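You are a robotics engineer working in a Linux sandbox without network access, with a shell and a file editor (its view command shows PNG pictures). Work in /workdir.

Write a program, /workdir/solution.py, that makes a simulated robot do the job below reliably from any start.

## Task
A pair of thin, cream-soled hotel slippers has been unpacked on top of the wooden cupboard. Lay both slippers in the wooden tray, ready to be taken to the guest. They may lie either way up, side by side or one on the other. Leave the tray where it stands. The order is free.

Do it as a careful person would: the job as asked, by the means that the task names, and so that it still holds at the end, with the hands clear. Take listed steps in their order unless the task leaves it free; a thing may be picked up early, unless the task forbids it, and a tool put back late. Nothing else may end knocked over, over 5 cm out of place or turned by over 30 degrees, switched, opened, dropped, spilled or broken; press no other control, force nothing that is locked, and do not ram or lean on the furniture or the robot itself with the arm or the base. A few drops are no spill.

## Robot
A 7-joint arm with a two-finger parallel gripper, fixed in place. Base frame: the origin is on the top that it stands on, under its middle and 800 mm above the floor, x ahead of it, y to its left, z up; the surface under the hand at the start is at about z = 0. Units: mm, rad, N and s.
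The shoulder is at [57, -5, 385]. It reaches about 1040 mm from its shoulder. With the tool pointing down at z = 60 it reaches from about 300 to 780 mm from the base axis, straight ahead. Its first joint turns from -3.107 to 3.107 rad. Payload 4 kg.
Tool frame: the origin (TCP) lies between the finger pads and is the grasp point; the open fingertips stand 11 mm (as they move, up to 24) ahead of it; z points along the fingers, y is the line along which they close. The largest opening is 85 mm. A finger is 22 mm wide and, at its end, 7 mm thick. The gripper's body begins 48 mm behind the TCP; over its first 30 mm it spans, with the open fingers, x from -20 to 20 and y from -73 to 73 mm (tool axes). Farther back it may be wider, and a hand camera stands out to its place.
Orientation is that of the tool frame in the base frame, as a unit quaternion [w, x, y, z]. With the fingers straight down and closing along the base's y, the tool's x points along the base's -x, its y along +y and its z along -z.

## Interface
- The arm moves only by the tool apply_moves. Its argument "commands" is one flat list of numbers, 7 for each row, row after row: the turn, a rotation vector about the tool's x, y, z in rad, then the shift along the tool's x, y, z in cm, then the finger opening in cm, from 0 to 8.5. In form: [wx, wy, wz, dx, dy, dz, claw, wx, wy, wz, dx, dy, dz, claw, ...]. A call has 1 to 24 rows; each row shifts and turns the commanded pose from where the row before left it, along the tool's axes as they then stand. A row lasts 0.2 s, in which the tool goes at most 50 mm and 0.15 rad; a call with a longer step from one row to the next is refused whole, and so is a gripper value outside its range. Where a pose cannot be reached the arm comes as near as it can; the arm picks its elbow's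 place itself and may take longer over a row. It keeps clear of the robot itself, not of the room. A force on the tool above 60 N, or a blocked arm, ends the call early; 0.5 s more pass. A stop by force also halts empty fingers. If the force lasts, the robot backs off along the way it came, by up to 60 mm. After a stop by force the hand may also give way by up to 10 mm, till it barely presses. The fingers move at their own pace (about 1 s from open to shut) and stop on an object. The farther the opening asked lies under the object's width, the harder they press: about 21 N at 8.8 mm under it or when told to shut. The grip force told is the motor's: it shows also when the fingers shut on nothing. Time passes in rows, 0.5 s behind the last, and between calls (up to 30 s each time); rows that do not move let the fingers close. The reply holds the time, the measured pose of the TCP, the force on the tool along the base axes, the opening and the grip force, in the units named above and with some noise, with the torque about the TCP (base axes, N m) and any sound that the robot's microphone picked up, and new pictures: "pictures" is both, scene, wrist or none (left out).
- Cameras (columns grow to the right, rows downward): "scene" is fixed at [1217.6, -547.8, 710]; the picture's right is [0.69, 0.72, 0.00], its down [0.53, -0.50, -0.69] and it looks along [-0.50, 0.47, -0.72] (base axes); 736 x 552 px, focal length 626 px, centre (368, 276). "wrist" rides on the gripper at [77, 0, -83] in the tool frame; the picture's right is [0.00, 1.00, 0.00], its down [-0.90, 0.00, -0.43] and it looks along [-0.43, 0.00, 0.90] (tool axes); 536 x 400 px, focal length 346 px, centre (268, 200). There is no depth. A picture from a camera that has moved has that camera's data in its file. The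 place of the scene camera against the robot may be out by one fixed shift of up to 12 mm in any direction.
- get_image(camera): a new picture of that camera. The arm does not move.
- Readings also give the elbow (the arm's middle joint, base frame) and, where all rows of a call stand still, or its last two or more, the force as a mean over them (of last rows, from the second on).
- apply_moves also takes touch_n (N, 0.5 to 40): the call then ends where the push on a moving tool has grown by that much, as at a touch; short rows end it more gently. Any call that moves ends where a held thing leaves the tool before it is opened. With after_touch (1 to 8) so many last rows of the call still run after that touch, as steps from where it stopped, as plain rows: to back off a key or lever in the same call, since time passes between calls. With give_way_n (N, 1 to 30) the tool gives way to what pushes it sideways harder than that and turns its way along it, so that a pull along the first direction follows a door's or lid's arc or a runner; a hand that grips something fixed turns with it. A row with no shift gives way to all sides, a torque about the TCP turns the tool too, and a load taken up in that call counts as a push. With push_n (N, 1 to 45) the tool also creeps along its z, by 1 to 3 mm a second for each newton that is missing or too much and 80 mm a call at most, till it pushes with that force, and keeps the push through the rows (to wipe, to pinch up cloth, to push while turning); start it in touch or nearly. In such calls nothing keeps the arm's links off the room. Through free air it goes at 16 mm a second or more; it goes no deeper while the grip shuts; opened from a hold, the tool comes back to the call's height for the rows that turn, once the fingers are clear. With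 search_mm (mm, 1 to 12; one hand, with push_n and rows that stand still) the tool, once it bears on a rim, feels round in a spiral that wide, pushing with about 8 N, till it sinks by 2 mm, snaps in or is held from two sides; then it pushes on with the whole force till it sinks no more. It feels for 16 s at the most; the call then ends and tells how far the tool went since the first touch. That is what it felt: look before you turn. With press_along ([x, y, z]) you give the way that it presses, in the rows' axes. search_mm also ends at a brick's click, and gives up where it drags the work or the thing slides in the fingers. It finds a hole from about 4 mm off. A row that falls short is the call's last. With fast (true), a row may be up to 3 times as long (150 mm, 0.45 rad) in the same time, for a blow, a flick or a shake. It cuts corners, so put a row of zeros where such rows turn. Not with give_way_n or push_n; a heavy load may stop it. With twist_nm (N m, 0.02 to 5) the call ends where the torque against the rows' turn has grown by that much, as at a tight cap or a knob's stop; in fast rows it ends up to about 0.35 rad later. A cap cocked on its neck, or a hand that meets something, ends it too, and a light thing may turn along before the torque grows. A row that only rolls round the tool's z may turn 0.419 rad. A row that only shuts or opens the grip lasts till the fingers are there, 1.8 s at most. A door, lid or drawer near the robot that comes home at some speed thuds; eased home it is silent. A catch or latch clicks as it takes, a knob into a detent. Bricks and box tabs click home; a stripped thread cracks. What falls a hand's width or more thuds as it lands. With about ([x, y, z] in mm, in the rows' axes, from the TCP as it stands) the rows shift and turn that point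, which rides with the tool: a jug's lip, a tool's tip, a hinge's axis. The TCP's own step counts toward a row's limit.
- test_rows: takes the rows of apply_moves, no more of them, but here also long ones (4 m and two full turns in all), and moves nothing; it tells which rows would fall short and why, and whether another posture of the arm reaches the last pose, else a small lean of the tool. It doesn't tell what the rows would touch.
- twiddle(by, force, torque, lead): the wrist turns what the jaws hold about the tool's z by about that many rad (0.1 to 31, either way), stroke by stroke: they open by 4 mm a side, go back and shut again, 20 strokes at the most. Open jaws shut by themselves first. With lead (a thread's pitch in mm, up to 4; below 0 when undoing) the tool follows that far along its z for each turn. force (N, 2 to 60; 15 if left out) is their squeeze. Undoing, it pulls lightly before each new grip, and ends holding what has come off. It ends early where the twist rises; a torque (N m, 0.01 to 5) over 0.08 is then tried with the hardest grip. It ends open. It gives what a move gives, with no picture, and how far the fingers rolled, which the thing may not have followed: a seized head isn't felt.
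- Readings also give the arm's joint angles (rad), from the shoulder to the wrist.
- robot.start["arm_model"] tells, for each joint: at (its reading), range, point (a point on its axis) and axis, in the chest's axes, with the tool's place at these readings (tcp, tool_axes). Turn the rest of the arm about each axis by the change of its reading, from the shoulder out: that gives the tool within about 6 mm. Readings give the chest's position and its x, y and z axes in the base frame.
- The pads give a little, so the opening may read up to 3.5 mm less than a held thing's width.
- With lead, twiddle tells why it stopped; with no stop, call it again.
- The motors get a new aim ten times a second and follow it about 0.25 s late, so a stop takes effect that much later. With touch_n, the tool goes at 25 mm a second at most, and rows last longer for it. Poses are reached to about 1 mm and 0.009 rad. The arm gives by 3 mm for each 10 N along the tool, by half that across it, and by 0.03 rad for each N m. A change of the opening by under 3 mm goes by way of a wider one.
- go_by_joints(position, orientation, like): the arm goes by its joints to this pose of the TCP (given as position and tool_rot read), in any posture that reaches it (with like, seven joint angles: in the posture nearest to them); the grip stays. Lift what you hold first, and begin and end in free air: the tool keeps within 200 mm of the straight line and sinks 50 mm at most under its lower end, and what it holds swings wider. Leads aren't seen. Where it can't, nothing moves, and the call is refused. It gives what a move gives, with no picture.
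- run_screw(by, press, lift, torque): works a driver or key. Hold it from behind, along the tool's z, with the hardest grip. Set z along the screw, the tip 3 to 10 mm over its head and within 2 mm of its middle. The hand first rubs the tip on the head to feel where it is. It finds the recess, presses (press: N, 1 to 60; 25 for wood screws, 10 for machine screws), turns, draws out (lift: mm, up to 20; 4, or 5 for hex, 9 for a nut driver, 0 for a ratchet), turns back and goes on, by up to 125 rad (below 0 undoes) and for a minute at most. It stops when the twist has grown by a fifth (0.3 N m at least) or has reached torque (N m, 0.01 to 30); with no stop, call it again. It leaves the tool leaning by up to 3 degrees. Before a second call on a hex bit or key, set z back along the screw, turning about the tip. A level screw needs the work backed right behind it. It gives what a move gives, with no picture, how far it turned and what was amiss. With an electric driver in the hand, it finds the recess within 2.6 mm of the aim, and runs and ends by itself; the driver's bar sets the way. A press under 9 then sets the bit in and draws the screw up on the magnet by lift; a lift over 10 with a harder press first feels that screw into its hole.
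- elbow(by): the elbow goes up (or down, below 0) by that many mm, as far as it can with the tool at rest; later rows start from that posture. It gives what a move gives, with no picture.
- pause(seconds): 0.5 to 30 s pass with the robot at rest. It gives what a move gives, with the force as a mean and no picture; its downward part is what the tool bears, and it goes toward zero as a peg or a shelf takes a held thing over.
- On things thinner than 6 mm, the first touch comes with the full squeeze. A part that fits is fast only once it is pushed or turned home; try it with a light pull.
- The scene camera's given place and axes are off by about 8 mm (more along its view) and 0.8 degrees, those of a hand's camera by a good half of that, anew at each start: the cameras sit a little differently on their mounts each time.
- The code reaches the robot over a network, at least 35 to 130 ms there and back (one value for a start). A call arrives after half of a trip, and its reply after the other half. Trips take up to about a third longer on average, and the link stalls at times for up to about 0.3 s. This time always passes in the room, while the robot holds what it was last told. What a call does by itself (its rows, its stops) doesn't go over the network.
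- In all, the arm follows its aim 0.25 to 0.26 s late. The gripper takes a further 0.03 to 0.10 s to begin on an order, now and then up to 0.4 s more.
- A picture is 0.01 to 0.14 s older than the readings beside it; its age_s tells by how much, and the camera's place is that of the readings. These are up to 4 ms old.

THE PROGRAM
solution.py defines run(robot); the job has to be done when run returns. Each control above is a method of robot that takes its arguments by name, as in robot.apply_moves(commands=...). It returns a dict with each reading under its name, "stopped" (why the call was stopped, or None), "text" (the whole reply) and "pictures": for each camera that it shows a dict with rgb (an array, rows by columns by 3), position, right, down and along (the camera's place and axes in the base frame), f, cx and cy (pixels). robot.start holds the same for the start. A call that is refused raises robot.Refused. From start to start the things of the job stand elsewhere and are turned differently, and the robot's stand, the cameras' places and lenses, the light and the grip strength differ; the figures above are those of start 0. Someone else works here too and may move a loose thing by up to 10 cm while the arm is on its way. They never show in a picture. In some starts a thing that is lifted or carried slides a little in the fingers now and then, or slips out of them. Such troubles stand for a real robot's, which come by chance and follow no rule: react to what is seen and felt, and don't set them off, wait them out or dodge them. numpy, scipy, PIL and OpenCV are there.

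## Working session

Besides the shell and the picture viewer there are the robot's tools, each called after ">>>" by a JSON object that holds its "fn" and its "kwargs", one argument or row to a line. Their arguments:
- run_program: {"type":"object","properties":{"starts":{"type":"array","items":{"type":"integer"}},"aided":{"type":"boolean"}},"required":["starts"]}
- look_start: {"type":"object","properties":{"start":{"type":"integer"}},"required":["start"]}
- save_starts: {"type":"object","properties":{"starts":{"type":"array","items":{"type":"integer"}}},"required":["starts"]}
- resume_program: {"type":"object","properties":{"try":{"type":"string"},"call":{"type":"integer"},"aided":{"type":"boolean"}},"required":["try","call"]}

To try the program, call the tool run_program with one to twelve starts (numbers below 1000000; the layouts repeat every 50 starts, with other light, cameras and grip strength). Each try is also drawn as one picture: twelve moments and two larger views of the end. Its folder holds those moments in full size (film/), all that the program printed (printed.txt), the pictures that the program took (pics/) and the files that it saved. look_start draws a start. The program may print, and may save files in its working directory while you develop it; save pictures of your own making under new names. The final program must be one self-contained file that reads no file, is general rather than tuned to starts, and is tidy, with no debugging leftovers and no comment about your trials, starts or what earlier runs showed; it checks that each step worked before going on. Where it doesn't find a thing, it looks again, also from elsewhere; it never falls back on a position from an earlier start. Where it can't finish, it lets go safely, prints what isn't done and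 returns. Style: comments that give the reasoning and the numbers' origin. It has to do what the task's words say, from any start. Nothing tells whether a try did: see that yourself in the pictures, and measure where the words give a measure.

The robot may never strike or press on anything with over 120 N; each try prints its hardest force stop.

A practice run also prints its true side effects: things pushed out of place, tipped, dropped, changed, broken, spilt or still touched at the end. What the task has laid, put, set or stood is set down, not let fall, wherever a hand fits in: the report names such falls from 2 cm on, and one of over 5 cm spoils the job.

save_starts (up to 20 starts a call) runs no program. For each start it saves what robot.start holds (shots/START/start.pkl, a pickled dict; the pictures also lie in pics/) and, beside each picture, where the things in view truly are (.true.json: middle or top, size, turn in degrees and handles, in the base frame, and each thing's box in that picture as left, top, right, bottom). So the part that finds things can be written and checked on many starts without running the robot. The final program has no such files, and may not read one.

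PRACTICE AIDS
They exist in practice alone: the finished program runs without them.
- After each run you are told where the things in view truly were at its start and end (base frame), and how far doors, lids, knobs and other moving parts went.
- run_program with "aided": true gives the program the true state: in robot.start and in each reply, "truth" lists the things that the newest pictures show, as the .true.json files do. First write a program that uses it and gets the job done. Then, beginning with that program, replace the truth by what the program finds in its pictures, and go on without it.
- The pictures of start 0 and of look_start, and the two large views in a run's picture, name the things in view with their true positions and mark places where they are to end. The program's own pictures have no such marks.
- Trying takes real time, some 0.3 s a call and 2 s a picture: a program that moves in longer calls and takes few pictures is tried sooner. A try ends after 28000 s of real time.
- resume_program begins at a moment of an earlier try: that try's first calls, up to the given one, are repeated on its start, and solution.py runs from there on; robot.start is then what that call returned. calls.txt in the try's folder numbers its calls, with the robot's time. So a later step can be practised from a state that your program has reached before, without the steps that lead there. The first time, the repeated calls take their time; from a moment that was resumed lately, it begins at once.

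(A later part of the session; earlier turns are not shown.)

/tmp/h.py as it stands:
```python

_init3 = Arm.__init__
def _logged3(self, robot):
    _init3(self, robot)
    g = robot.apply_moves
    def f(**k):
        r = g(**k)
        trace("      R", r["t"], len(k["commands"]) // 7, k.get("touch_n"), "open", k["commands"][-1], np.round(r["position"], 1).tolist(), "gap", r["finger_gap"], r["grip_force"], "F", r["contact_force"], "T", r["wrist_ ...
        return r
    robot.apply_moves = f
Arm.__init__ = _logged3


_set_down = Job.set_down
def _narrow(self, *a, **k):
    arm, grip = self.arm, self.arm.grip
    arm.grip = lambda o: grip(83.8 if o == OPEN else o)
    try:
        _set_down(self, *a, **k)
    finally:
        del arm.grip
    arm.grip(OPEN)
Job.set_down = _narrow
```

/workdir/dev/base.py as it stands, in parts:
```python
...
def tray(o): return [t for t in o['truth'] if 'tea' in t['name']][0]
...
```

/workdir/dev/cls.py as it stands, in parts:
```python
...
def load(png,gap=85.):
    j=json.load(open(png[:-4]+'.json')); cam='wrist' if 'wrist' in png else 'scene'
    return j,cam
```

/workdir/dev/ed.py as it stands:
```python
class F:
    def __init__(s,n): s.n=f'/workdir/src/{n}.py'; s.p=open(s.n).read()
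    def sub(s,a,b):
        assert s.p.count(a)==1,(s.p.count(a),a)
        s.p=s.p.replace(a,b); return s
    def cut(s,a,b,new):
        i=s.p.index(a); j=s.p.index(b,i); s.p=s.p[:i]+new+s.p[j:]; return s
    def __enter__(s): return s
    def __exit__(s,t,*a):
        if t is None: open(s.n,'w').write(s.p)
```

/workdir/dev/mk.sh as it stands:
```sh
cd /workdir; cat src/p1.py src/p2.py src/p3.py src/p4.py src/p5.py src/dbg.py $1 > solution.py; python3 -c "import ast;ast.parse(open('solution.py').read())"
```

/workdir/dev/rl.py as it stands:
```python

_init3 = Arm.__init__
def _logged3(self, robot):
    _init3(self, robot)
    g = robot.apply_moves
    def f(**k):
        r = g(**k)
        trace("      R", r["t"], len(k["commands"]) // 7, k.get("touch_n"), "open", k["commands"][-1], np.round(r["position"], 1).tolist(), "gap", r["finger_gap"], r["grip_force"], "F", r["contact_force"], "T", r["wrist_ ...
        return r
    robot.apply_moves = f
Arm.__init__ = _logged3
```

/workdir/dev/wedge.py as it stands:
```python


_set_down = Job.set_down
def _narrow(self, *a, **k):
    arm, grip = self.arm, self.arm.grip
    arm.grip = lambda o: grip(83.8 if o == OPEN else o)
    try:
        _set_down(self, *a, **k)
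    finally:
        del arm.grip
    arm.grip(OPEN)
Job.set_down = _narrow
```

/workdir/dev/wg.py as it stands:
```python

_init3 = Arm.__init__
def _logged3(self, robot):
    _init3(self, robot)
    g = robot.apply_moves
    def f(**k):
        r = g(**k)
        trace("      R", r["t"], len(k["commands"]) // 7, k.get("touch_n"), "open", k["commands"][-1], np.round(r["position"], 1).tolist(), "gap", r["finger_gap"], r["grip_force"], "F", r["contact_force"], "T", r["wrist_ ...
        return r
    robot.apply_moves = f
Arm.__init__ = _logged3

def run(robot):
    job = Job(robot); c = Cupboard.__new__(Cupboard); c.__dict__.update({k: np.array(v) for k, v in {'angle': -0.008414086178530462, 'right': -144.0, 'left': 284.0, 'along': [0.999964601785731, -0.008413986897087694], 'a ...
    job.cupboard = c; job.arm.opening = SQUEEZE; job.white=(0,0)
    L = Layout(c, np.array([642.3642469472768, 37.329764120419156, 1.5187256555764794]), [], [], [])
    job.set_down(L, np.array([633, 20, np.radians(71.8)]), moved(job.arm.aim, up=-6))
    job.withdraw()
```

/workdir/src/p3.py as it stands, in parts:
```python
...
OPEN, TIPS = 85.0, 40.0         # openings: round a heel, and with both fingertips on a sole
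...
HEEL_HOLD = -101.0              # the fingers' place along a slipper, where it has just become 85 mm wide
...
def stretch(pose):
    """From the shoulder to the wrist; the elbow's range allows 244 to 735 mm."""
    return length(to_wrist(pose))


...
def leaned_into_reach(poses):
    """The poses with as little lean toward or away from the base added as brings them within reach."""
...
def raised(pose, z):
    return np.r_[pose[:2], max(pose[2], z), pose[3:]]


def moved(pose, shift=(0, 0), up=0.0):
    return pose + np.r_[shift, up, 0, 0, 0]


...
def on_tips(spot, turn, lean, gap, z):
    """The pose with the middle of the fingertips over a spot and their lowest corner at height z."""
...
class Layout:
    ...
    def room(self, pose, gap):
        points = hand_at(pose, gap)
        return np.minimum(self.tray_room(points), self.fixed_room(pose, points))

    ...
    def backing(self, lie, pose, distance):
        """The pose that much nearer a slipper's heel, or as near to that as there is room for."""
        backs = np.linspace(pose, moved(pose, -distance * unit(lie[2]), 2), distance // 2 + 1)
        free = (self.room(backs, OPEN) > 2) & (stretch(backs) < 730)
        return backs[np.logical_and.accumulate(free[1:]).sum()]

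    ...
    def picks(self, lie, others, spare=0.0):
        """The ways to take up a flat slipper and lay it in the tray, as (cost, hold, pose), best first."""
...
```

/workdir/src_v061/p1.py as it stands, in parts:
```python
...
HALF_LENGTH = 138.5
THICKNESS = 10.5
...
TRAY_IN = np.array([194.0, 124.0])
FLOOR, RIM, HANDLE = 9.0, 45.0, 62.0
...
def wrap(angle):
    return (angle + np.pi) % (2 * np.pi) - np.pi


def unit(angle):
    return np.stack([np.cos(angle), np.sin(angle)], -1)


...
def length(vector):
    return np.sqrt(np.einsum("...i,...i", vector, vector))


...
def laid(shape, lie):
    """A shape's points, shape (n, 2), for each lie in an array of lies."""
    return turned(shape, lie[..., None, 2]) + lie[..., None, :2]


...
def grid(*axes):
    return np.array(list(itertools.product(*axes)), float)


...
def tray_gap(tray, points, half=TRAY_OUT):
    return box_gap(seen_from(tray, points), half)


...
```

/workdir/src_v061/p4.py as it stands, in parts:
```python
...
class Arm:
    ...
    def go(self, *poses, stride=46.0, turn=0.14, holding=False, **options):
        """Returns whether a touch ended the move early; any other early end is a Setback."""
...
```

>>> {"fn": "run_program", "kwargs": {
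  "starts": [359,355,376,362,352,367,361,374],
  "aided": true
}}

```text
start 359: the program ran to its end; ended at 119 s after 53 calls; force stops 0; side effects: slipper grey upper is still touched; picture: runs/072_start359/film.png
truly, at the start (base frame, mm): grey-edged slipper middle [362.0, -28.0, 6.0]; tea tray top [643.0, 39.0, 9.0], turned -93.0 degrees; grey-edged slipper middle [355.0, 119.0, 6.0]
truly, at the end (base frame, mm): grey-edged slipper middle [637.0, 35.0, 17.0]; tea tray top [643.0, 39.0, 9.0], turned -93.0 degrees; grey-edged slipper middle [355.0, 119.0, 6.0]; wooden tray middle [643.0, 39.0, 31.0], turned -93.0 degrees; top amenity cupboard drawer middle [550.0, 3.0, -170.0], slid to 0.0 (shut 0.0, open 308.0); middle amenity cupboard drawer middle [550.0, 3.0, -406.0], slid to 0.0 (shut 0.0, open 308.0)
truly, parts that move: top amenity cupboard drawer slides from 0 (shut) to 308 (open) mm: 0 at the start, 0 to 0 on the way, 0 at the end; left amenity cupboard door turns from 0 (shut) to 108 (open) degrees: 0 at the start, 0 to 0 on the way, 0 at the end; middle amenity cupboard drawer slides from 0 (shut) to 308 (open) mm: 0 at the start, 0 to 0 on the way, 0 at the end
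Not done: a slipper sticks between the open fingers, and would fall if the hand left.

start 355: the program ran to its end; ended at 206 s after 104 calls; force stops 0; side effects: none; picture: runs/072_start355/film.png
truly, at the start (base frame, mm): grey-edged slipper middle [312.0, -78.0, 6.0]; tea tray top [850.0, 12.0, 9.0], turned 21.0 degrees; grey-edged slipper middle [308.0, 69.0, 6.0]
truly, at the end (base frame, mm): grey-edged slipper middle [849.0, 9.0, 24.0]; tea tray top [850.0, 12.0, 9.0], turned 21.0 degrees; grey-edged slipper middle [847.0, 26.0, 15.0]
truly, parts that move: top amenity cupboard drawer slides from 0 (shut) to 308 (open) mm: 0 at the start, 0 to 0 on the way, 0 at the end
Both slippers lie in the tray.

start 376: the program ran to its end; ended at 158 s after 78 calls; force stops 0; side effects: none; picture: runs/072_start376/film.png
truly, at the start (base frame, mm): grey-edged slipper middle [362.0, -78.0, 6.0]; tea tray top [825.0, -20.0, 9.0], turned 102.0 degrees; grey-edged slipper middle [358.0, 69.0, 6.0]
truly, at the end (base frame, mm): grey-edged slipper middle [849.0, -16.0, 23.0]; tea tray top [825.0, -20.0, 9.0], turned 102.0 degrees; grey-edged slipper middle [813.0, -20.0, 15.0]
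truly, parts that move: left amenity cupboard door turns from 0 (shut) to 108 (open) degrees: 0 at the start, 0 to 0 on the way, 0 at the end
Both slippers lie in the tray.

start 362: the program ran to its end; ended at 213 s after 100 calls; force stops 0; side effects: none; picture: runs/072_start362/film.png
truly, at the start (base frame, mm): grey-edged slipper middle [362.0, -28.0, 6.0]; tea tray top [952.0, 40.0, 9.0], turned -4.0 degrees; grey-edged slipper middle [358.0, 119.0, 6.0]
truly, at the end (base frame, mm): grey-edged slipper middle [948.0, 30.0, 24.0]; tea tray top [952.0, 40.0, 9.0], turned -4.0 degrees; grey-edged slipper middle [946.0, 11.0, 15.0]
truly, parts that move: top amenity cupboard drawer slides from 0 (shut) to 308 (open) mm: 0 at the start, 0 to 0 on the way, 0 at the end; middle amenity cupboard drawer slides from 0 (shut) to 308 (open) mm: 0 at the start, 0 to 0 on the way, 0 at the end
Both slippers lie in the tray.

start 352: the program ran to its end; ended at 152 s after 75 calls; force stops 0; side effects: none; picture: runs/072_start352/film.png
truly, at the start (base frame, mm): grey-edged slipper middle [312.0, -28.0, 6.0]; tea tray top [686.0, 28.0, 9.0], turned -4.0 degrees; grey-edged slipper middle [308.0, 119.0, 6.0]; wooden tray middle [686.0, 28.0, 31.0], turned -4.0 degrees
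truly, at the end (base frame, mm): grey-edged slipper middle [736.0, 31.0, 23.0]; tea tray top [686.0, 28.0, 9.0], turned -4.0 degrees; grey-edged slipper middle [639.0, 27.0, 15.0]; wooden tray middle [686.0, 28.0, 31.0], turned -4.0 degrees
truly, parts that move: top amenity cupboard drawer slides from 0 (shut) to 308 (open) mm: 0 at the start, 0 to 0 on the way, 0 at the end; middle amenity cupboard drawer slides from 0 (shut) to 308 (open) mm: 0 at the start, 0 to 0 on the way, 0 at the end; left amenity cupboard door turns from 0 (shut) to 108 (open) degrees: 0 at the start, 0 to 0 on the way, 0 at the end
Both slippers lie in the tray.

start 367: the program ran to its end; ended at 172 s after 83 calls; force stops 0; side effects: none; picture: runs/072_start367/film.png
truly, at the start (base frame, mm): grey-edged slipper middle [312.0, -78.0, 6.0]; tea tray top [776.0, -29.0, 9.0], turned 97.0 degrees; grey-edged slipper middle [308.0, 69.0, 6.0]; wooden tray middle [776.0, -29.0, 31.0], turned 97.0 degrees
truly, at the end (base frame, mm): grey-edged slipper middle [775.0, -30.0, 23.0]; tea tray top [776.0, -29.0, 9.0], turned 97.0 degrees; grey-edged slipper middle [755.0, 17.0, 15.0]
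truly, parts that move: top amenity cupboard drawer slides from 0 (shut) to 308 (open) mm: 0 at the start, 0 to 0 on the way, 0 at the end; middle amenity cupboard drawer slides from 0 (shut) to 308 (open) mm: 0 at the start, 0 to 0 on the way, 0 at the end; left amenity cupboard door turns from 0 (shut) to 108 (open) degrees: 0 at the start, 0 to 0 on the way, 0 at the end
Both slippers lie in the tray.

start 361: the program ran to its end; ended at 165 s after 78 calls; force stops 0; side effects: none; picture: runs/072_start361/film.png
truly, at the start (base frame, mm): grey-edged slipper middle [362.0, -28.0, 6.0]; tea tray top [717.0, 51.0, 9.0], turned -75.0 degrees; grey-edged slipper middle [358.0, 119.0, 6.0]; wooden tray middle [717.0, 51.0, 31.0], turned -75.0 degrees
truly, at the end (base frame, mm): grey-edged slipper middle [727.0, 13.0, 23.0]; tea tray top [717.0, 51.0, 9.0], turned -75.0 degrees; grey-edged slipper middle [681.0, 94.0, 15.0]; wooden tray middle [717.0, 51.0, 31.0], turned -75.0 degrees
truly, parts that move: top amenity cupboard drawer slides from 0 (shut) to 308 (open) mm: 0 at the start, 0 to 0 on the way, 0 at the end; left amenity cupboard door turns from 0 (shut) to 108 (open) degrees: 0 at the start, 0 to 0 on the way, 0 at the end
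Both slippers lie in the tray.

start 374: the program ran to its end; ended at 198 s after 98 calls; force stops 0; side effects: none; picture: runs/072_start374/film.png
truly, at the start (base frame, mm): grey-edged slipper middle [28.0, 362.0, 6.0]; tea tray top [-21.0, 897.0, 9.0], turned -70.0 degrees; grey-edged slipper middle [-119.0, 358.0, 6.0]
truly, at the end (base frame, mm): grey-edged slipper middle [-37.0, 889.0, 24.0]; tea tray top [-21.0, 897.0, 9.0], turned -70.0 degrees; grey-edged slipper middle [-49.0, 886.0, 15.0]
truly, parts that move: top amenity cupboard drawer slides from 0 (shut) to 308 (open) mm: 0 at the start, 0 to 0 on the way, 0 at the end; middle amenity cupboard drawer slides from 0 (shut) to 308 (open) mm: 0 at the start, 0 to 0 on the way, 0 at the end
Both slippers lie in the tray.
```

```bash
cd /workdir && ls runs/071_start359/pics runs/072_start359/pics; for d in runs/072_*; do echo $d $(grep -E "still held|^   way" $d/trace.txt | awk '/way/{printf " w%s",$2} /still/{printf " HELD"}'); done; python3 - <<'E'
from PIL import Image
import glob,numpy as np
fs=sorted(glob.glob('runs/071_start359/pics/*wrist.png'))[-5:][:3]
m=Image.new('RGB',(536*3,400))
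for i,f in enumerate(fs):
    a=np.array(Image.open(f).convert('RGB'))/255.
    m.paste(Image.fromarray(np.uint8(255*a**.55)),(536*i,0))
m.save('m359b.png'); print(fs)
E
```

```text
runs/071_start359/pics:
041_wrist.json
041_wrist.png
048_wrist.json
048_wrist.png
055_wrist.json
055_wrist.png
061_wrist.json
061_wrist.png
068_wrist.json
068_wrist.png

runs/072_start359/pics:
000_scene.json
000_scene.png
000_wrist.json
000_wrist.png
006_wrist.json
006_wrist.png
010_wrist.json
010_wrist.png
014_scene.json
014_scene.png
015_wrist.json
015_wrist.png
027_wrist.json
027_wrist.png
030_scene.json
030_scene.png
031_wrist.json
031_wrist.png
039_wrist.json
039_wrist.png
045_wrist.json
045_wrist.png
052_wrist.json
052_wrist.png
058_wrist.json
058_wrist.png
065_wrist.json
065_wrist.png
runs/072_start352 w0 w0
runs/072_start355 w0 w0 HELD w1
runs/072_start359 w0 HELD w1 HELD w2 HELD w3 HELD w4 HELD
runs/072_start361 w0 w0
runs/072_start362 w0 w0
runs/072_start367 w0 HELD w1 w0
runs/072_start374 w0 w0
runs/072_start376 w0 w0
['runs/071_start359/pics/041_wrist.png', 'runs/071_start359/pics/048_wrist.png', 'runs/071_start359/pics/055_wrist.png']
```

View /workdir/m359b.png

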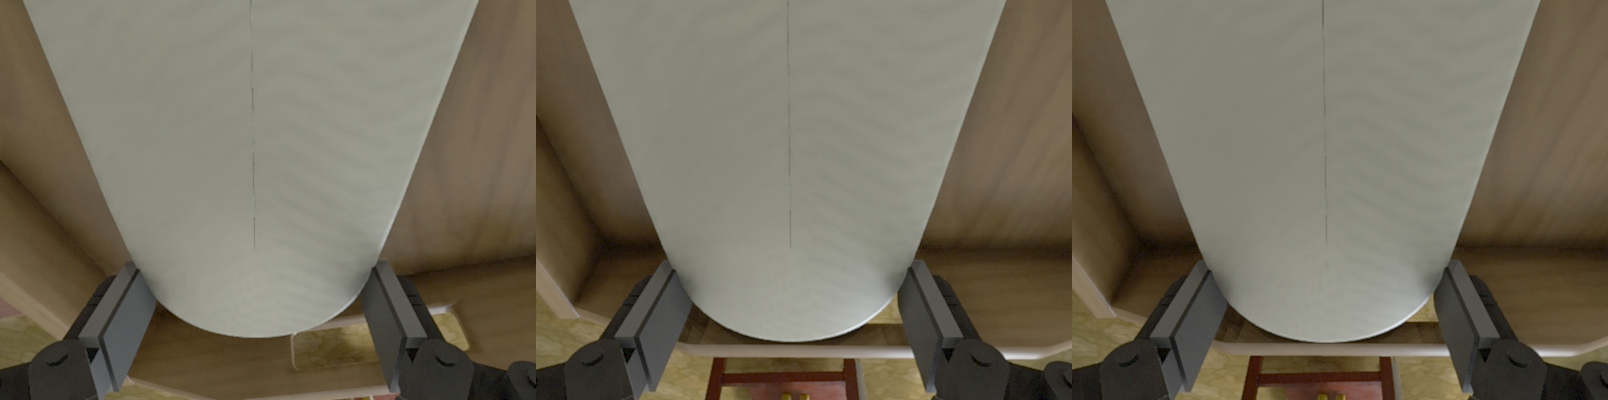

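```bash
cd /workdir && python3 - <<'E'
import json,numpy as np
from PIL import Image
np.set_printoptions(precision=1,suppress=True)
j=json.load(open('runs/071_start359/pics/048_wrist.json')); print(j)
r,d,a,p=[np.array(j[k]) for k in('right','down','along','position')]
def hit(u,v,z):
    ray=a+r*(u-j['cx'])/j['f']+d*(v-j['cy'])/j['f']; q=p+ray*(z-p[2])/ray[2]
    ax=np.array([np.cos(np.radians(-93)),np.sin(np.radians(-93))]); l=q[:2]-[643,39]
    return np.array([l@ax,l@[-ax[1],ax[0]],z])
print('floor/wall',hit(450,251,9))
for z in(50,55,60,65): print('heel end',hit(255,341,z))
print('bar top inner edge',hit(255,348,62),'outer',hit(255,357,62))
def wall(u,v,A=194):
    z=np.arange(0,70,.5); q=np.array([hit(u,v,x) for x in z]); return q[np.argmin(abs(q[:,0]-A))]
for uv in[(175,323),(350,323),(255,345),(180,340)]: print(uv,wall(*uv))
im=np.array(Image.open('runs/071_start359/pics/048_wrist.png').convert('RGB'))/255.
Image.fromarray(np.uint8(255*im[220:400,90:420]**.5)).resize((1320,720),Image.LANCZOS).save('m359c.png')
E
```

```text
{'position': [608.8, -31.4, 127.4], 'right': [0.9987, -0.0507, -0.0025], 'down': [-0.0376, -0.77, 0.6369], 'along': [-0.0342, -0.6361, -0.7709], 'f': 345.8, 'cx': 268.0, 'cy': 200.0, 'age_s': 0.046}
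floor/wall [203.   61.3   9. ]
heel end [216.2 -36.1  50. ]
heel end [206.9 -35.8  55. ]
heel end [197.6 -35.4  60. ]
heel end [188.2 -35.   65. ]
bar top inner edge [199.  -35.4  62. ] outer [206.1 -35.5  62. ]
(175, 323) [194.3 -66.5  54.5]
(350, 323) [193.9   1.3  54.5]
(255, 345) [193.9 -35.2  63.5]
(180, 340) [194.2 -63.2  61.5]
```

View /workdir/m359c.png

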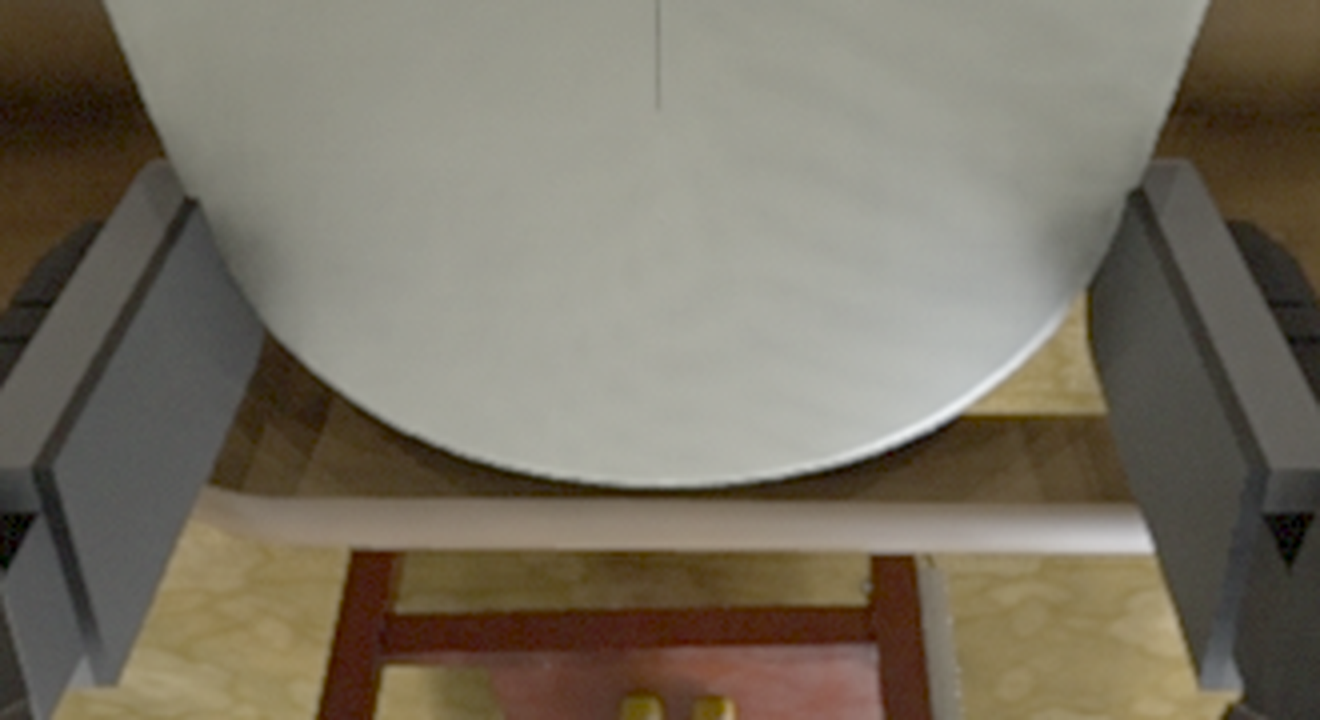

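```bash
cd /workdir/dev && python3 - <<'E'
from ed import F
with F('p3') as f:
    f.sub('''against an end wall, and the hand 12 mm farther; or None.''','''against an end wall, and the hand 22 mm farther; or None.''')
    f.sub('''[[10, 0], [-12, 0]]''','''[[10, 0], [-22, 0]]''')
    f.sub('''            # The fingertips pass over the other slipper.
            ends = on_tips(spots, turns, leans, OPEN, FLOOR + THICKNESS + 4)
            way = np.array([raised(pose, ends[0, 2]), *ends])''','''            # The fingertips pass over the other slipper, yet the heel stays below the slot in the handle.
            ends = on_tips(spots, turns, leans, OPEN, FLOOR + THICKNESS * len(self.inside) + 3)
            way = np.array([raised(pose, ends[0, 2]), *ends])''')
E
cd /workdir; OMP_NUM_THREADS=1 timeout 570 python3 dev/tstrip.py 061 062 063 | grep -E "NONE|of"; sh dev/mk.sh dev/wg.py
```

```text
062_start362 NONE(tray [949.  40. 176.] lie [922.  12. 356.] pose [820.  20.  23.  -4.  10.   0.]) NONE(tray [949.  40. 176.] lie [924.  32. 356.] pose [821.  40.  23.  -4.  10.   1.])
062_start363 NONE(tray [935.  92.   8.] lie [914.  69.   8.] pose [812.  55.  22.   8.   9.   1.]) ok(52 mm, turn 0, lean 10) ok(52 mm, turn 0, lean 10)
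063_start370 NONE(tray [956.   8. 175.] lie [934.  20. 355.] pose [831.  30.  23.  -5.  12.   0.]) NONE(tray [957.   8. 174.] lie [930. -20. 355.] pose [827. -10.  24.  -6.  12.   1.]) NONE(tray [956.   8. 174.] lie [930. -20. 355.] pose [827. -10.  23.  -6.  12.  -0.])
063_start374 NONE(tray [-18. 895. 109.] lie [-39. 863. 109.] pose [ -5. 765.  24. 109.  -1.  12.]) NONE(tray [-18. 895. 109.] lie [-29. 866. 109.] pose [  4. 769.  24. 109.  -1.  12.])
8 of 80
```

>>> {"fn": "resume_program", "kwargs": {
  "try": "062_start359",
  "call": 26
}}

```text
start 359: the program ran to its end; ended at 82 s after 11 calls; force stops 0; side effects: none; picture: runs/073_start359/film.png
truly, at the start (base frame, mm): grey-edged slipper middle [362.0, -28.0, 6.0]; tea tray top [643.0, 39.0, 9.0], turned -93.0 degrees; grey-edged slipper middle [355.0, 119.0, 6.0]
truly, at the end (base frame, mm): grey-edged slipper middle [612.0, -8.0, 15.0]; tea tray top [643.0, 39.0, 9.0], turned -93.0 degrees; grey-edged slipper middle [355.0, 119.0, 6.0]; wooden tray middle [643.0, 39.0, 31.0], turned -93.0 degrees; top amenity cupboard drawer middle [550.0, 3.0, -170.0], slid to 0.0 (shut 0.0, open 308.0)
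truly, parts that move: top amenity cupboard drawer slides from 0 (shut) to 308 (open) mm: 0 at the start, 0 to 0 on the way, 0 at the end; middle amenity cupboard drawer slides from 0 (shut) to 308 (open) mm: 0 at the start, 0 to 0 on the way, 0 at the end
```

```bash
cd /workdir && cut -c1-200 runs/073_start359/trace.txt
```

```text
      R 67.2 1 3 open 6.5 [601.4, -81.2, 28.5] gap 77.0 21.3 F [0.3, 0.7, 0.8] T [-0.01, -0.02, 0.0] 
      h 77.0 21.3
   laid [ 0.1 -0.2  6.5] False [0.3, 0.7, 0.8] 77.0
      R 68.2 1 None open 8.5 [601.4, -81.2, 28.4] gap 85.4 0.0 F [0.2, -0.1, -0.3] T [-0.01, -0.01, -0.01] 
   open 85.4 0.0
   way 0 1 [596.9 -94.3  30.   71.6  -4.7 -14. ]
      R 70.3 8 None open 8.5 [597.1, -94.3, 57.3] gap 85.4 0.2 F [0.7, -0.2, 0.8] T [-0.04, 0.01, 0.01] 
      R 71.3 1 None open 6.5 [597.1, -94.3, 57.2] gap 77.6 20.6 F [0.2, 0.9, -0.3] T [-0.03, 0.01, 0.02] 
   still held 77.6 20.6
      R 73.8 9 3 open 6.5 [601.6, -80.5, 27.7] gap 77.2 20.4 F [-0.5, -0.4, 0.2] T [0.07, -0.01, 0.01] 
      R 75.2 1 None open 8.5 [601.6, -80.6, 27.6] gap 85.3 0.0 F [0.1, -0.3, 0.2] T [0.0, 0.0, -0.02] 
   open 85.3 0.0
   way 1 3 [ 603.3 -136.7   25.1   86.8   -0.7  -14. ]
      R 79.2 16 None open 8.5 [603.3, -136.4, 53.1] gap 85.3 0.1 F [-0.5, 0.0, 0.5] T [-0.01, 0.01, -0.02] 
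      R 80.2 1 None open 6.5 [603.4, -136.4, 53.2] gap 65.2 0.0 F [0.3, 0.2, 0.3] T [0.01, 0.0, 0.02] 
      R 81.2 1 None open 8.5 [603.4, -136.4, 53.1] gap 85.1 0.1 F [-0.2, 0.3, -0.5] T [0.0, -0.01, -0.04] 
      R 82.4 3 None open 8.5 [601.7, -136.5, 111.1] gap 85.1 0.1 F [0.1, -1.1, 0.1] T [-0.03, 0.04, 0.06] 
```

```bash
cd /workdir/dev && python3 - <<'E'
from ed import F
with F('p3') as f:
    f.cut('''    def backing(self, lie, pose, distance):''','''    def picks(self, lie, others, spare=0.0):''','''    def as_far_as_free(self, start, end):
        """The pose that the open hand gets to on the straight way between these two."""
        way = np.linspace(start, end, 17)
        free = (self.room(way, OPEN) > 1) & (stretch(way) < 730)
        return way[np.logical_and.accumulate(free[1:]).sum()]

    def stripping(self, lie, pose):
        """Poses that draw a slipper in the tray heel first against an end wall, and the hand on past it; or None.

        The heel juts out only 26 mm behind the fingers, so it goes square at the wall, with the hand leaning away.
        """
        if tray_gap(self.tray, lie) > 0:
            return None
        square = self.tray[2] + np.pi * (np.cos(lie[2] - self.tray[2]) < 0)
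        turns, found = np.full(2, pose[3] + wrap(square - lie[2])), []
        for aside, lean in grid(np.arange(-60, 61, 10), np.radians(np.arange(-28, 1, 7))):
            touch = np.array([HALF_LENGTH + HEEL_HOLD - TRAY_IN[0], aside])
            spots = laid(touch + [[10, 0], [-22, 0]], np.r_[self.tray[:2], square])
            leans = leaned_into_reach(on_tips(spots, turns, lean * unit(np.full(2, square)), OPEN, FLOOR))[:, 4:]
            # The fingertips pass over the other slipper, yet the heel stays below the slot in the handle.
            before, past = on_tips(spots, turns, leans, OPEN, FLOOR + THICKNESS * len(self.inside) + 3)
            way = [raised(pose, before[2]), before, self.as_far_as_free(before, past)]
            if np.allclose(self.as_far_as_free(*way[:2]), before):
                found.append((length((before - pose) * [1, 1, 1, 0, 200, 200]) + 20 * length(past - way[2]), way))
        return min(found, key=first, default=(0, None))[1]

''')
with F('p5') as f:
    f.sub('''            way = (attempt and layout.stripping(lie, low)) or [layout.backing(lie, low, 14 + 20 * attempt)]
''','''            back = layout.as_far_as_free(low, moved(low, -(14 + 20 * attempt) * unit(lie[2]), 2))
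            way = (attempt and layout.stripping(lie, low)) or [back]
''')
E
cd /workdir; sed -i "s/else: txt+=.*/else: txt+=' ok(deep %d)'%(length(w[2][:2]-w[1][:2])-10)/" dev/tstrip.py;  OMP_NUM_THREADS=1 timeout 570 python3 dev/tstrip.py 061 062 063 | grep -vE "^[0-9_a-z]+( ok\(deep 2[0-9]\))*$"; sed -i 's/83.8/82.5/' dev/wedge.py; cat dev/rl.py dev/wedge.py > /tmp/h.py; sh dev/mk.sh /tmp/h.py
```

```text
062_start362 ok(deep 18) ok(deep 20)
063_start370 ok(deep 18) ok(deep 18) ok(deep 18)
063_start374 ok(deep 18) ok(deep 20)
0 of 80
```

>>> {"fn": "run_program", "kwargs": {
  "starts": [359,362,370,374,376,352,361,355],
  "aided": true
}}

```text
start 359: the program ran to its end; ended at 117 s after 53 calls; force stops 0; side effects: none; picture: runs/074_start359/film.png
truly, at the start (base frame, mm): grey-edged slipper middle [362.0, -28.0, 6.0]; tea tray top [643.0, 39.0, 9.0], turned -93.0 degrees; grey-edged slipper middle [355.0, 119.0, 6.0]
truly, at the end (base frame, mm): grey-edged slipper middle [638.0, 34.0, 15.0]; tea tray top [645.0, 31.0, 9.0], turned -93.0 degrees; grey-edged slipper middle [355.0, 119.0, 6.0]; wooden tray middle [645.0, 31.0, 31.0], turned -93.0 degrees; top amenity cupboard drawer middle [550.0, 3.0, -170.0], slid to 0.0 (shut 0.0, open 308.0); middle amenity cupboard drawer middle [550.0, 3.0, -406.0], slid to 0.0 (shut 0.0, open 308.0)
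truly, parts that move: top amenity cupboard drawer slides from 0 (shut) to 308 (open) mm: 0 at the start, 0 to 0 on the way, 0 at the end; left amenity cupboard door turns from 0 (shut) to 108 (open) degrees: 0 at the start, 0 to 0 on the way, 0 at the end; middle amenity cupboard drawer slides from 0 (shut) to 308 (open) mm: 0 at the start, 0 to 0 on the way, 0 at the end
Not done: a slipper sticks between the open fingers, and would fall if the hand left.

start 362: the program ran to its end; ended at 212 s after 100 calls; force stops 0; side effects: none; picture: runs/074_start362/film.png
truly, at the start (base frame, mm): grey-edged slipper middle [362.0, -28.0, 6.0]; tea tray top [952.0, 40.0, 9.0], turned -4.0 degrees; grey-edged slipper middle [358.0, 119.0, 6.0]
truly, at the end (base frame, mm): grey-edged slipper middle [948.0, 31.0, 24.0]; tea tray top [952.0, 40.0, 9.0], turned -4.0 degrees; grey-edged slipper middle [946.0, 12.0, 15.0]
truly, parts that move: top amenity cupboard drawer slides from 0 (shut) to 308 (open) mm: 0 at the start, 0 to 0 on the way, 0 at the end; middle amenity cupboard drawer slides from 0 (shut) to 308 (open) mm: 0 at the start, 0 to 0 on the way, 0 at the end
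Both slippers lie in the tray.

start 370: the program ran to its end; ended at 228 s after 114 calls; force stops 0; side effects: none; picture: runs/074_start370/film.png
truly, at the start (base frame, mm): grey-edged slipper middle [362.0, -78.0, 6.0]; tea tray top [953.0, 6.0, 9.0], turned -6.0 degrees; grey-edged slipper middle [358.0, 69.0, 6.0]
truly, at the end (base frame, mm): grey-edged slipper middle [948.0, 0.0, 20.0]; tea tray top [946.0, 6.0, 9.0], turned -6.0 degrees; grey-edged slipper middle [890.0, -44.0, 15.0]
truly, parts that move: top amenity cupboard drawer slides from 0 (shut) to 308 (open) mm: 0 at the start, 0 to 0 on the way, 0 at the end; left amenity cupboard door turns from 0 (shut) to 108 (open) degrees: 0 at the start, 0 to 0 on the way, 0 at the end
Both slippers lie in the tray.

start 374: the program ran to its end; ended at 202 s after 98 calls; force stops 0; side effects: none; picture: runs/074_start374/film.png
truly, at the start (base frame, mm): grey-edged slipper middle [28.0, 362.0, 6.0]; tea tray top [-21.0, 897.0, 9.0], turned -70.0 degrees; grey-edged slipper middle [-119.0, 358.0, 6.0]
truly, at the end (base frame, mm): grey-edged slipper middle [-13.0, 899.0, 23.0]; tea tray top [-21.0, 897.0, 9.0], turned -70.0 degrees; grey-edged slipper middle [-48.0, 886.0, 15.0]
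truly, parts that move: top amenity cupboard drawer slides from 0 (shut) to 308 (open) mm: 0 at the start, 0 to 0 on the way, 0 at the end; middle amenity cupboard drawer slides from 0 (shut) to 308 (open) mm: 0 at the start, 0 to 0 on the way, 0 at the end
Both slippers lie in the tray.

start 376: the program ran to its end; ended at 186 s after 94 calls; force stops 0; side effects: none; picture: runs/074_start376/film.png
truly, at the start (base frame, mm): grey-edged slipper middle [362.0, -78.0, 6.0]; tea tray top [825.0, -20.0, 9.0], turned 102.0 degrees; grey-edged slipper middle [358.0, 69.0, 6.0]
truly, at the end (base frame, mm): grey-edged slipper middle [798.0, 24.0, 25.0]; tea tray top [825.0, -20.0, 9.0], turned 102.0 degrees; grey-edged slipper middle [805.0, -38.0, 15.0]
truly, parts that move: left amenity cupboard door turns from 0 (shut) to 108 (open) degrees: 0 at the start, 0 to 0 on the way, 0 at the end
Both slippers lie in the tray.

start 352: the program ran to its end; ended at 187 s after 92 calls; force stops 0; side effects: none; picture: runs/074_start352/film.png
truly, at the start (base frame, mm): grey-edged slipper middle [312.0, -28.0, 6.0]; tea tray top [686.0, 28.0, 9.0], turned -4.0 degrees; grey-edged slipper middle [308.0, 119.0, 6.0]; wooden tray middle [686.0, 28.0, 31.0], turned -4.0 degrees
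truly, at the end (base frame, mm): grey-edged slipper middle [732.0, 50.0, 24.0]; tea tray top [728.0, 28.0, 9.0], turned -3.0 degrees; grey-edged slipper middle [781.0, 11.0, 19.0]; wooden tray middle [728.0, 28.0, 31.0], turned -3.0 degrees
truly, parts that move: top amenity cupboard drawer slides from 0 (shut) to 308 (open) mm: 0 at the start, 0 to 0 on the way, 0 at the end; middle amenity cupboard drawer slides from 0 (shut) to 308 (open) mm: 0 at the start, 0 to 0 on the way, 0 at the end; right amenity cupboard door turns from 0 (shut) to 108 (open) degrees: 0 at the start, 0 to 0 on the way, 0 at the end; left amenity cupboard door turns from 0 (shut) to 108 (open) degrees: 0 at the start, 0 to 0 on the way, 0 at the end
Both slippers lie in the tray.

start 361: the program ran to its end; ended at 185 s after 87 calls; force stops 0; side effects: none; picture: runs/074_start361/film.png
truly, at the start (base frame, mm): grey-edged slipper middle [362.0, -28.0, 6.0]; tea tray top [717.0, 51.0, 9.0], turned -75.0 degrees; grey-edged slipper middle [358.0, 119.0, 6.0]; wooden tray middle [717.0, 51.0, 31.0], turned -75.0 degrees
truly, at the end (base frame, mm): grey-edged slipper middle [740.0, -2.0, 21.0]; tea tray top [717.0, 51.0, 9.0], turned -75.0 degrees; grey-edged slipper middle [680.0, 104.0, 15.0]; wooden tray middle [717.0, 51.0, 31.0], turned -75.0 degrees
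truly, parts that move: top amenity cupboard drawer slides from 0 (shut) to 308 (open) mm: 0 at the start, 0 to 0 on the way, 0 at the end; left amenity cupboard door turns from 0 (shut) to 108 (open) degrees: 0 at the start, 0 to 0 on the way, 0 at the end
Both slippers lie in the tray.

start 355: the program ran to its end; ended at 228 s after 114 calls; force stops 0; side effects: none; picture: runs/074_start355/film.png
truly, at the start (base frame, mm): grey-edged slipper middle [312.0, -78.0, 6.0]; tea tray top [850.0, 12.0, 9.0], turned 21.0 degrees; grey-edged slipper middle [308.0, 69.0, 6.0]
truly, at the end (base frame, mm): grey-edged slipper middle [804.0, -3.0, 23.0]; tea tray top [850.0, 12.0, 9.0], turned 21.0 degrees; grey-edged slipper middle [847.0, 25.0, 15.0]
truly, parts that move: top amenity cupboard drawer slides from 0 (shut) to 308 (open) mm: 0 at the start, 0 to 0 on the way, 0 at the end
Both slippers lie in the tray.
```

```bash
cd /workdir; for d in runs/074_*; do echo $d $(grep -E "still held|^   way" $d/trace.txt | awk '/way/{printf " w%s",$2} /still/{printf " HELD"}'); done
```

```text
runs/074_start352 w0 HELD w1 HELD w2 HELD w3 w0
runs/074_start355 w0 w0 HELD w1 HELD w2 HELD w3
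runs/074_start359 w0 HELD w1 HELD w2 HELD w3 HELD w4 HELD
runs/074_start361 w0 w0 HELD w1 HELD w2
runs/074_start362 w0 w0
runs/074_start370 w0 HELD w1 HELD w2 w0 HELD w1
runs/074_start374 w0 w0
runs/074_start376 w0 HELD w1 w0 HELD w1 HELD w2
```

```bash
cd /workdir && grep -A42 -m1 "laid" runs/074_start352/trace.txt | grep -v "^      h" | cut -c1-210; echo; grep -A40 -m1 "laid" runs/074_start359/trace.txt | grep -v "^      h" | cut -c1-210; grep "^t " runs/074_start352/trace.txt
```

```text
   laid [ 1.4 -2.   4.2] False [-0.2, 0.9, -1.1] 73.5
      R 62.2 1 None open 8.25 [760.6, 33.0, 26.5] gap 83.5 2.7 F [-0.5, -0.3, -0.4] T [0.01, 0.01, 0.03] 
   open 83.5 2.7
   way 0 1 [773.   35.9  30.2   3.7  15.    1. ]
      R 64.4 8 None open 8.25 [773.9, 32.3, 55.8] gap 83.5 3.0 F [-0.2, -0.4, 0.0] T [0.03, 0.01, -0.04] 
      R 65.7 1 None open 6.5 [773.9, 32.3, 55.7] gap 74.2 25.0 F [-0.9, 0.1, 0.1] T [0.03, 0.03, 0.0] 
   still held 74.2 25.0
      R 68.3 9 3 open 6.5 [760.9, 32.9, 26.4] gap 74.2 25.3 F [0.8, 0.1, 0.5] T [0.01, 0.03, -0.01] 
      R 69.6 1 None open 8.25 [760.8, 33.0, 26.3] gap 83.6 3.1 F [0.0, 0.5, -0.3] T [0.01, 0.0, -0.03] 
   open 83.6 3.1
   way 1 3 [860.3  25.4  26.   -3.8  18.5  -0.8]
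      R 75.0 22 None open 8.25 [861.6, 21.1, 52.9] gap 83.6 1.6 F [0.9, 0.0, -2.3] T [0.0, -0.05, 0.01] 
      R 76.3 1 None open 6.5 [862.1, 22.0, 53.8] gap 73.6 25.0 F [1.1, 0.5, 0.6] T [0.01, 0.02, 0.01] 
   still held 73.6 25.0
      R 78.2 24 3 open 6.5 [862.3, 22.2, 39.1] gap 73.6 24.7 F [0.8, 0.4, 2.4] T [-0.01, 0.01, -0.01] stopped in row 6: the force on the tool changed by
      R 79.2 1 None open 8.25 [862.2, 22.3, 37.8] gap 83.0 2.2 F [0.0, -0.1, -0.6] T [0.01, 0.04, 0.02] 
   open 83.0 2.2
   way 2 3 [860.3  25.4  26.   -3.8  18.5  -0.8]
      R 85.0 24 None open 8.25 [814.3, 29.5, 25.6] gap 83.7 1.7 F [-0.2, 0.1, 0.3] T [0.01, 0.01, 0.0] 
      R 88.0 12 None open 8.25 [859.2, 25.0, 53.6] gap 83.7 1.9 F [-0.4, 0.1, 0.2] T [0.01, 0.0, -0.02] 
      R 89.2 1 None open 6.5 [859.3, 25.0, 53.4] gap 74.3 24.6 F [0.7, 0.1, -0.9] T [0.01, -0.01, -0.03] 
   still held 74.3 24.6
      R 91.3 24 3 open 6.5 [859.9, 25.4, 36.9] gap 72.8 26.3 F [0.5, 0.0, 2.6] T [-0.01, 0.02, -0.01] stopped in row 6: the force on the tool changed by
      R 92.4 1 None open 8.25 [859.9, 25.2, 35.6] gap 82.5 0.1 F [0.3, 0.2, -0.3] T [-0.01, 0.01, -0.03] 
   open 82.5 0.1
   way 3 3 [860.3  25.4  26.   -3.8  18.5  -0.8]
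      R 98.3 24 None open 8.25 [816.3, 29.7, 26.9] gap 83.9 2.5 F [-2.5, -1.6, 5.9] T [-0.2, 0.08, -0.12] 
      R 101.3 12 None open 8.25 [860.1, 24.7, 52.7] gap 82.7 0.1 F [0.0, -0.7, 0.8] T [0.0, 0.01, 0.01] 
      R 102.5 1 None open 6.5 [860.1, 24.8, 52.3] gap 64.8 0.0 F [-0.7, -0.5, -1.5] T [-0.01, 0.02, 0.0] 
      R 103.8 1 None open 8.25 [860.1, 24.8, 52.2] gap 82.7 0.0 F [0.7, -0.1, 0.4] T [-0.02, -0.03, 0.0] 
      R 104.6 1 None open 8.5 [860.1, 24.8, 52.2] gap 82.7 0.1 F [0.3, -0.3, -0.3] T [0.0, 0.0, -0.02] 
      R 106.0 3 None open 8.5 [857.7, 24.6, 109.0] gap 82.7 0.1 F [-0.5, 0.6, 0.7] T [0.02, 0.0, -0.01] 
      R 109.8 11 None open 8.5 [701.6, 27.2, 419.0] gap 82.7 0.1 F [0.6, 0.1, 0.2] T [0.02, 0.02, -0.02] 
      R 110.8 2 None open 8.5 [701.8, 27.2, 418.7] gap 82.7 0.0 F [-0.3, -0.1, -0.1] T [0.0, -0.02, 0.03] 
      R 113.6 10 None open 8.5 [434.9, 86.3, 357.2] gap 82.7 0.0 F [-0.3, -0.2, -0.3] T [0.02, -0.03, 0.02] 
      R 114.7 2 None open 8.5 [435.4, 86.1, 357.1] gap 82.7 0.2 F [-0.5, -0.1, 0.4] T [-0.01, -0.01, 0.01] 
t 115 q [ 0.2  0.2 -0.1  1.8  0.   1.1 -0. ] tray (728 28 178) out (303 -33 8) in (792 10 -173)
pick_and_lay [302.6 -33.5   8. ] [207.7 -46.8  14.4   8.  -27.7  -3.9]
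      R 125.3 14 None open 8.5 [189.7, -45.3, 100.9] gap 82.7 0.2 F [0.7, -0.5, 0.4] T [0.0, 0.0, -0.02] 
   tray change [-0.2  1.5 -0.1] free
   close [2.2 4.2] z 11 sole 12/12
      R 127.1 1 None open 8.5 [187.2, -47.2, 101.8] gap 82.7 0.0 F [-0.3, -0.8, -0.4] T [0.03, 0.01, -0.03] 
      R 130.7 2 6 open 8.5 [187.9, -50.0, 33.2] gap 82.7 0.1 F [0.2, 0.3, 0.3] T [-0.02, -0.03, 0.01] 

   laid [ 1.7 -1.3  5.6] False [0.2, -0.3, 1.3] 77.8
      R 67.2 1 None open 8.25 [602.9, -80.6, 28.4] gap 83.5 4.6 F [-0.5, -0.6, -0.5] T [-0.03, 0.0, -0.03] 
   open 83.5 4.6
   way 0 1 [596.8 -92.9  30.2  71.9  -4.7 -14.3]
      R 69.9 8 None open 8.25 [598.0, -94.4, 57.2] gap 83.5 4.6 F [0.1, 0.1, 0.6] T [-0.03, 0.03, -0.06] 
      R 70.9 1 None open 6.5 [598.0, -94.3, 56.9] gap 78.0 19.9 F [0.1, -1.2, -0.2] T [0.02, -0.02, 0.02] 
   still held 78.0 19.9
      R 73.3 9 3 open 6.5 [603.2, -80.0, 27.6] gap 77.6 19.5 F [-0.5, 0.6, -0.4] T [0.02, 0.0, 0.02] 
      R 74.3 1 None open 8.25 [603.1, -80.1, 27.6] gap 84.4 2.3 F [0.3, -0.6, -0.9] T [0.0, -0.04, -0.03] 
   open 84.4 2.3
   way 1 3 [ 593.5 -136.3   25.1   86.9   -0.8  -14. ]
      R 78.5 16 None open 8.25 [594.6, -136.4, 52.2] gap 84.4 3.1 F [-0.3, 0.3, -1.0] T [0.01, 0.0, -0.01] 
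      R 79.5 1 None open 6.5 [594.3, -135.6, 52.2] gap 77.5 20.3 F [1.3, 2.7, 0.7] T [0.07, -0.01, 0.02] 
   still held 77.5 20.3
      R 81.9 20 3 open 6.5 [593.9, -135.9, 25.0] gap 77.5 19.3 F [-0.2, -0.4, 1.2] T [0.0, -0.02, 0.03] stopped in row 9: the force on the tool changed by
      R 82.8 1 None open 8.25 [593.9, -135.8, 24.9] gap 84.2 3.1 F [-0.4, -0.7, 0.2] T [0.01, 0.0, 0.03] 
   open 84.2 3.1
   way 2 3 [ 593.5 -136.3   25.1   86.9   -0.8  -14. ]
      R 88.5 24 None open 8.25 [594.2, -137.1, 51.2] gap 84.2 3.4 F [-0.5, 0.7, -1.6] T [0.01, -0.02, 0.0] 
      R 89.5 1 None open 6.5 [594.3, -137.2, 52.2] gap 78.0 18.7 F [0.8, 1.7, -0.6] T [0.02, -0.05, 0.02] 
   still held 78.0 18.7
      R 94.2 20 3 open 6.5 [600.9, -80.4, 29.0] gap 78.0 18.7 F [0.6, -0.8, 0.0] T [0.04, -0.03, 0.04] 
      R 95.8 1 None open 8.25 [601.0, -80.3, 28.8] gap 84.0 3.0 F [0.5, 0.4, -0.5] T [0.01, -0.03, -0.02] 
   open 84.0 3.0
   way 3 3 [ 593.5 -136.3   25.1   86.9   -0.8  -14. ]
      R 100.0 16 None open 8.25 [593.7, -137.2, 53.4] gap 84.0 3.7 F [0.1, -0.1, -0.5] T [0.02, 0.01, 0.0] 
      R 101.0 1 None open 6.5 [593.8, -136.5, 53.4] gap 77.7 20.0 F [0.7, -0.9, 0.1] T [0.02, -0.02, 0.04] 
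   still held 77.7 20.0
      R 105.7 20 3 open 6.5 [601.8, -80.6, 27.8] gap 77.7 19.7 F [-0.5, 0.0, 0.5] T [0.05, 0.0, 0.04] 
      R 106.7 1 None open 8.25 [601.9, -80.6, 27.8] gap 84.0 2.4 F [-0.8, -0.3, -0.5] T [0.0, 0.01, 0.02] 
   open 84.0 2.4
   way 4 3 [ 593.5 -136.3   25.1   86.9   -0.8  -14. ]
      R 110.8 16 None open 8.25 [594.1, -137.6, 53.7] gap 84.0 2.5 F [-0.1, 0.4, -0.9] T [0.03, 0.0, -0.03] 
      R 111.8 1 None open 6.5 [593.7, -137.4, 53.6] gap 77.6 19.7 F [0.0, 3.2, 0.6] T [0.04, -0.02, -0.01] 
   still held 77.6 19.7
      R 116.5 20 3 open 6.5 [601.4, -81.1, 29.5] gap 77.6 19.5 F [0.7, 0.1, -0.4] T [0.06, 0.02, 0.03] 
      R 117.5 1 None open 8.25 [601.4, -81.1, 29.6] gap 82.1 0.0 F [-0.1, -1.2, -0.5] T [0.0, 0.04, -0.03] 
t 13 q [ 0.1  0.7  0.   0.9 -0.   1.4  0. ] tray (685 27 176) out (318 116 -177) (302 -33 8) in
t 115 q [ 0.2  0.2 -0.1  1.8  0.   1.1 -0. ] tray (728 28 178) out (303 -33 8) in (792 10 -173)
t 182 q [ 0.2  0.3 -0.1  1.7  0.   1.1 -0. ] tray (727 27 178) out in (795 9 -173) (722 48 7)
```

```bash
cd /workdir/dev && python3 - <<'E'
from ed import F
with F('p5') as f:
    f.sub('''            arm.go(*way[::-1], low, stride=5, turn=0.06, touch_n=3)''','''            # Level first: the heel may have risen into the slot in the tray's handle.
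            arm.go(moved(low, up=28), stride=7, turn=0.06)
            arm.go(low, stride=5, touch_n=3)''')
E
cd /workdir; sed -i 's/82.5/83.3/' dev/wedge.py; cat dev/rl.py dev/wedge.py > /tmp/h.py; sh dev/mk.sh /tmp/h.py
```

```text
(no output)
```

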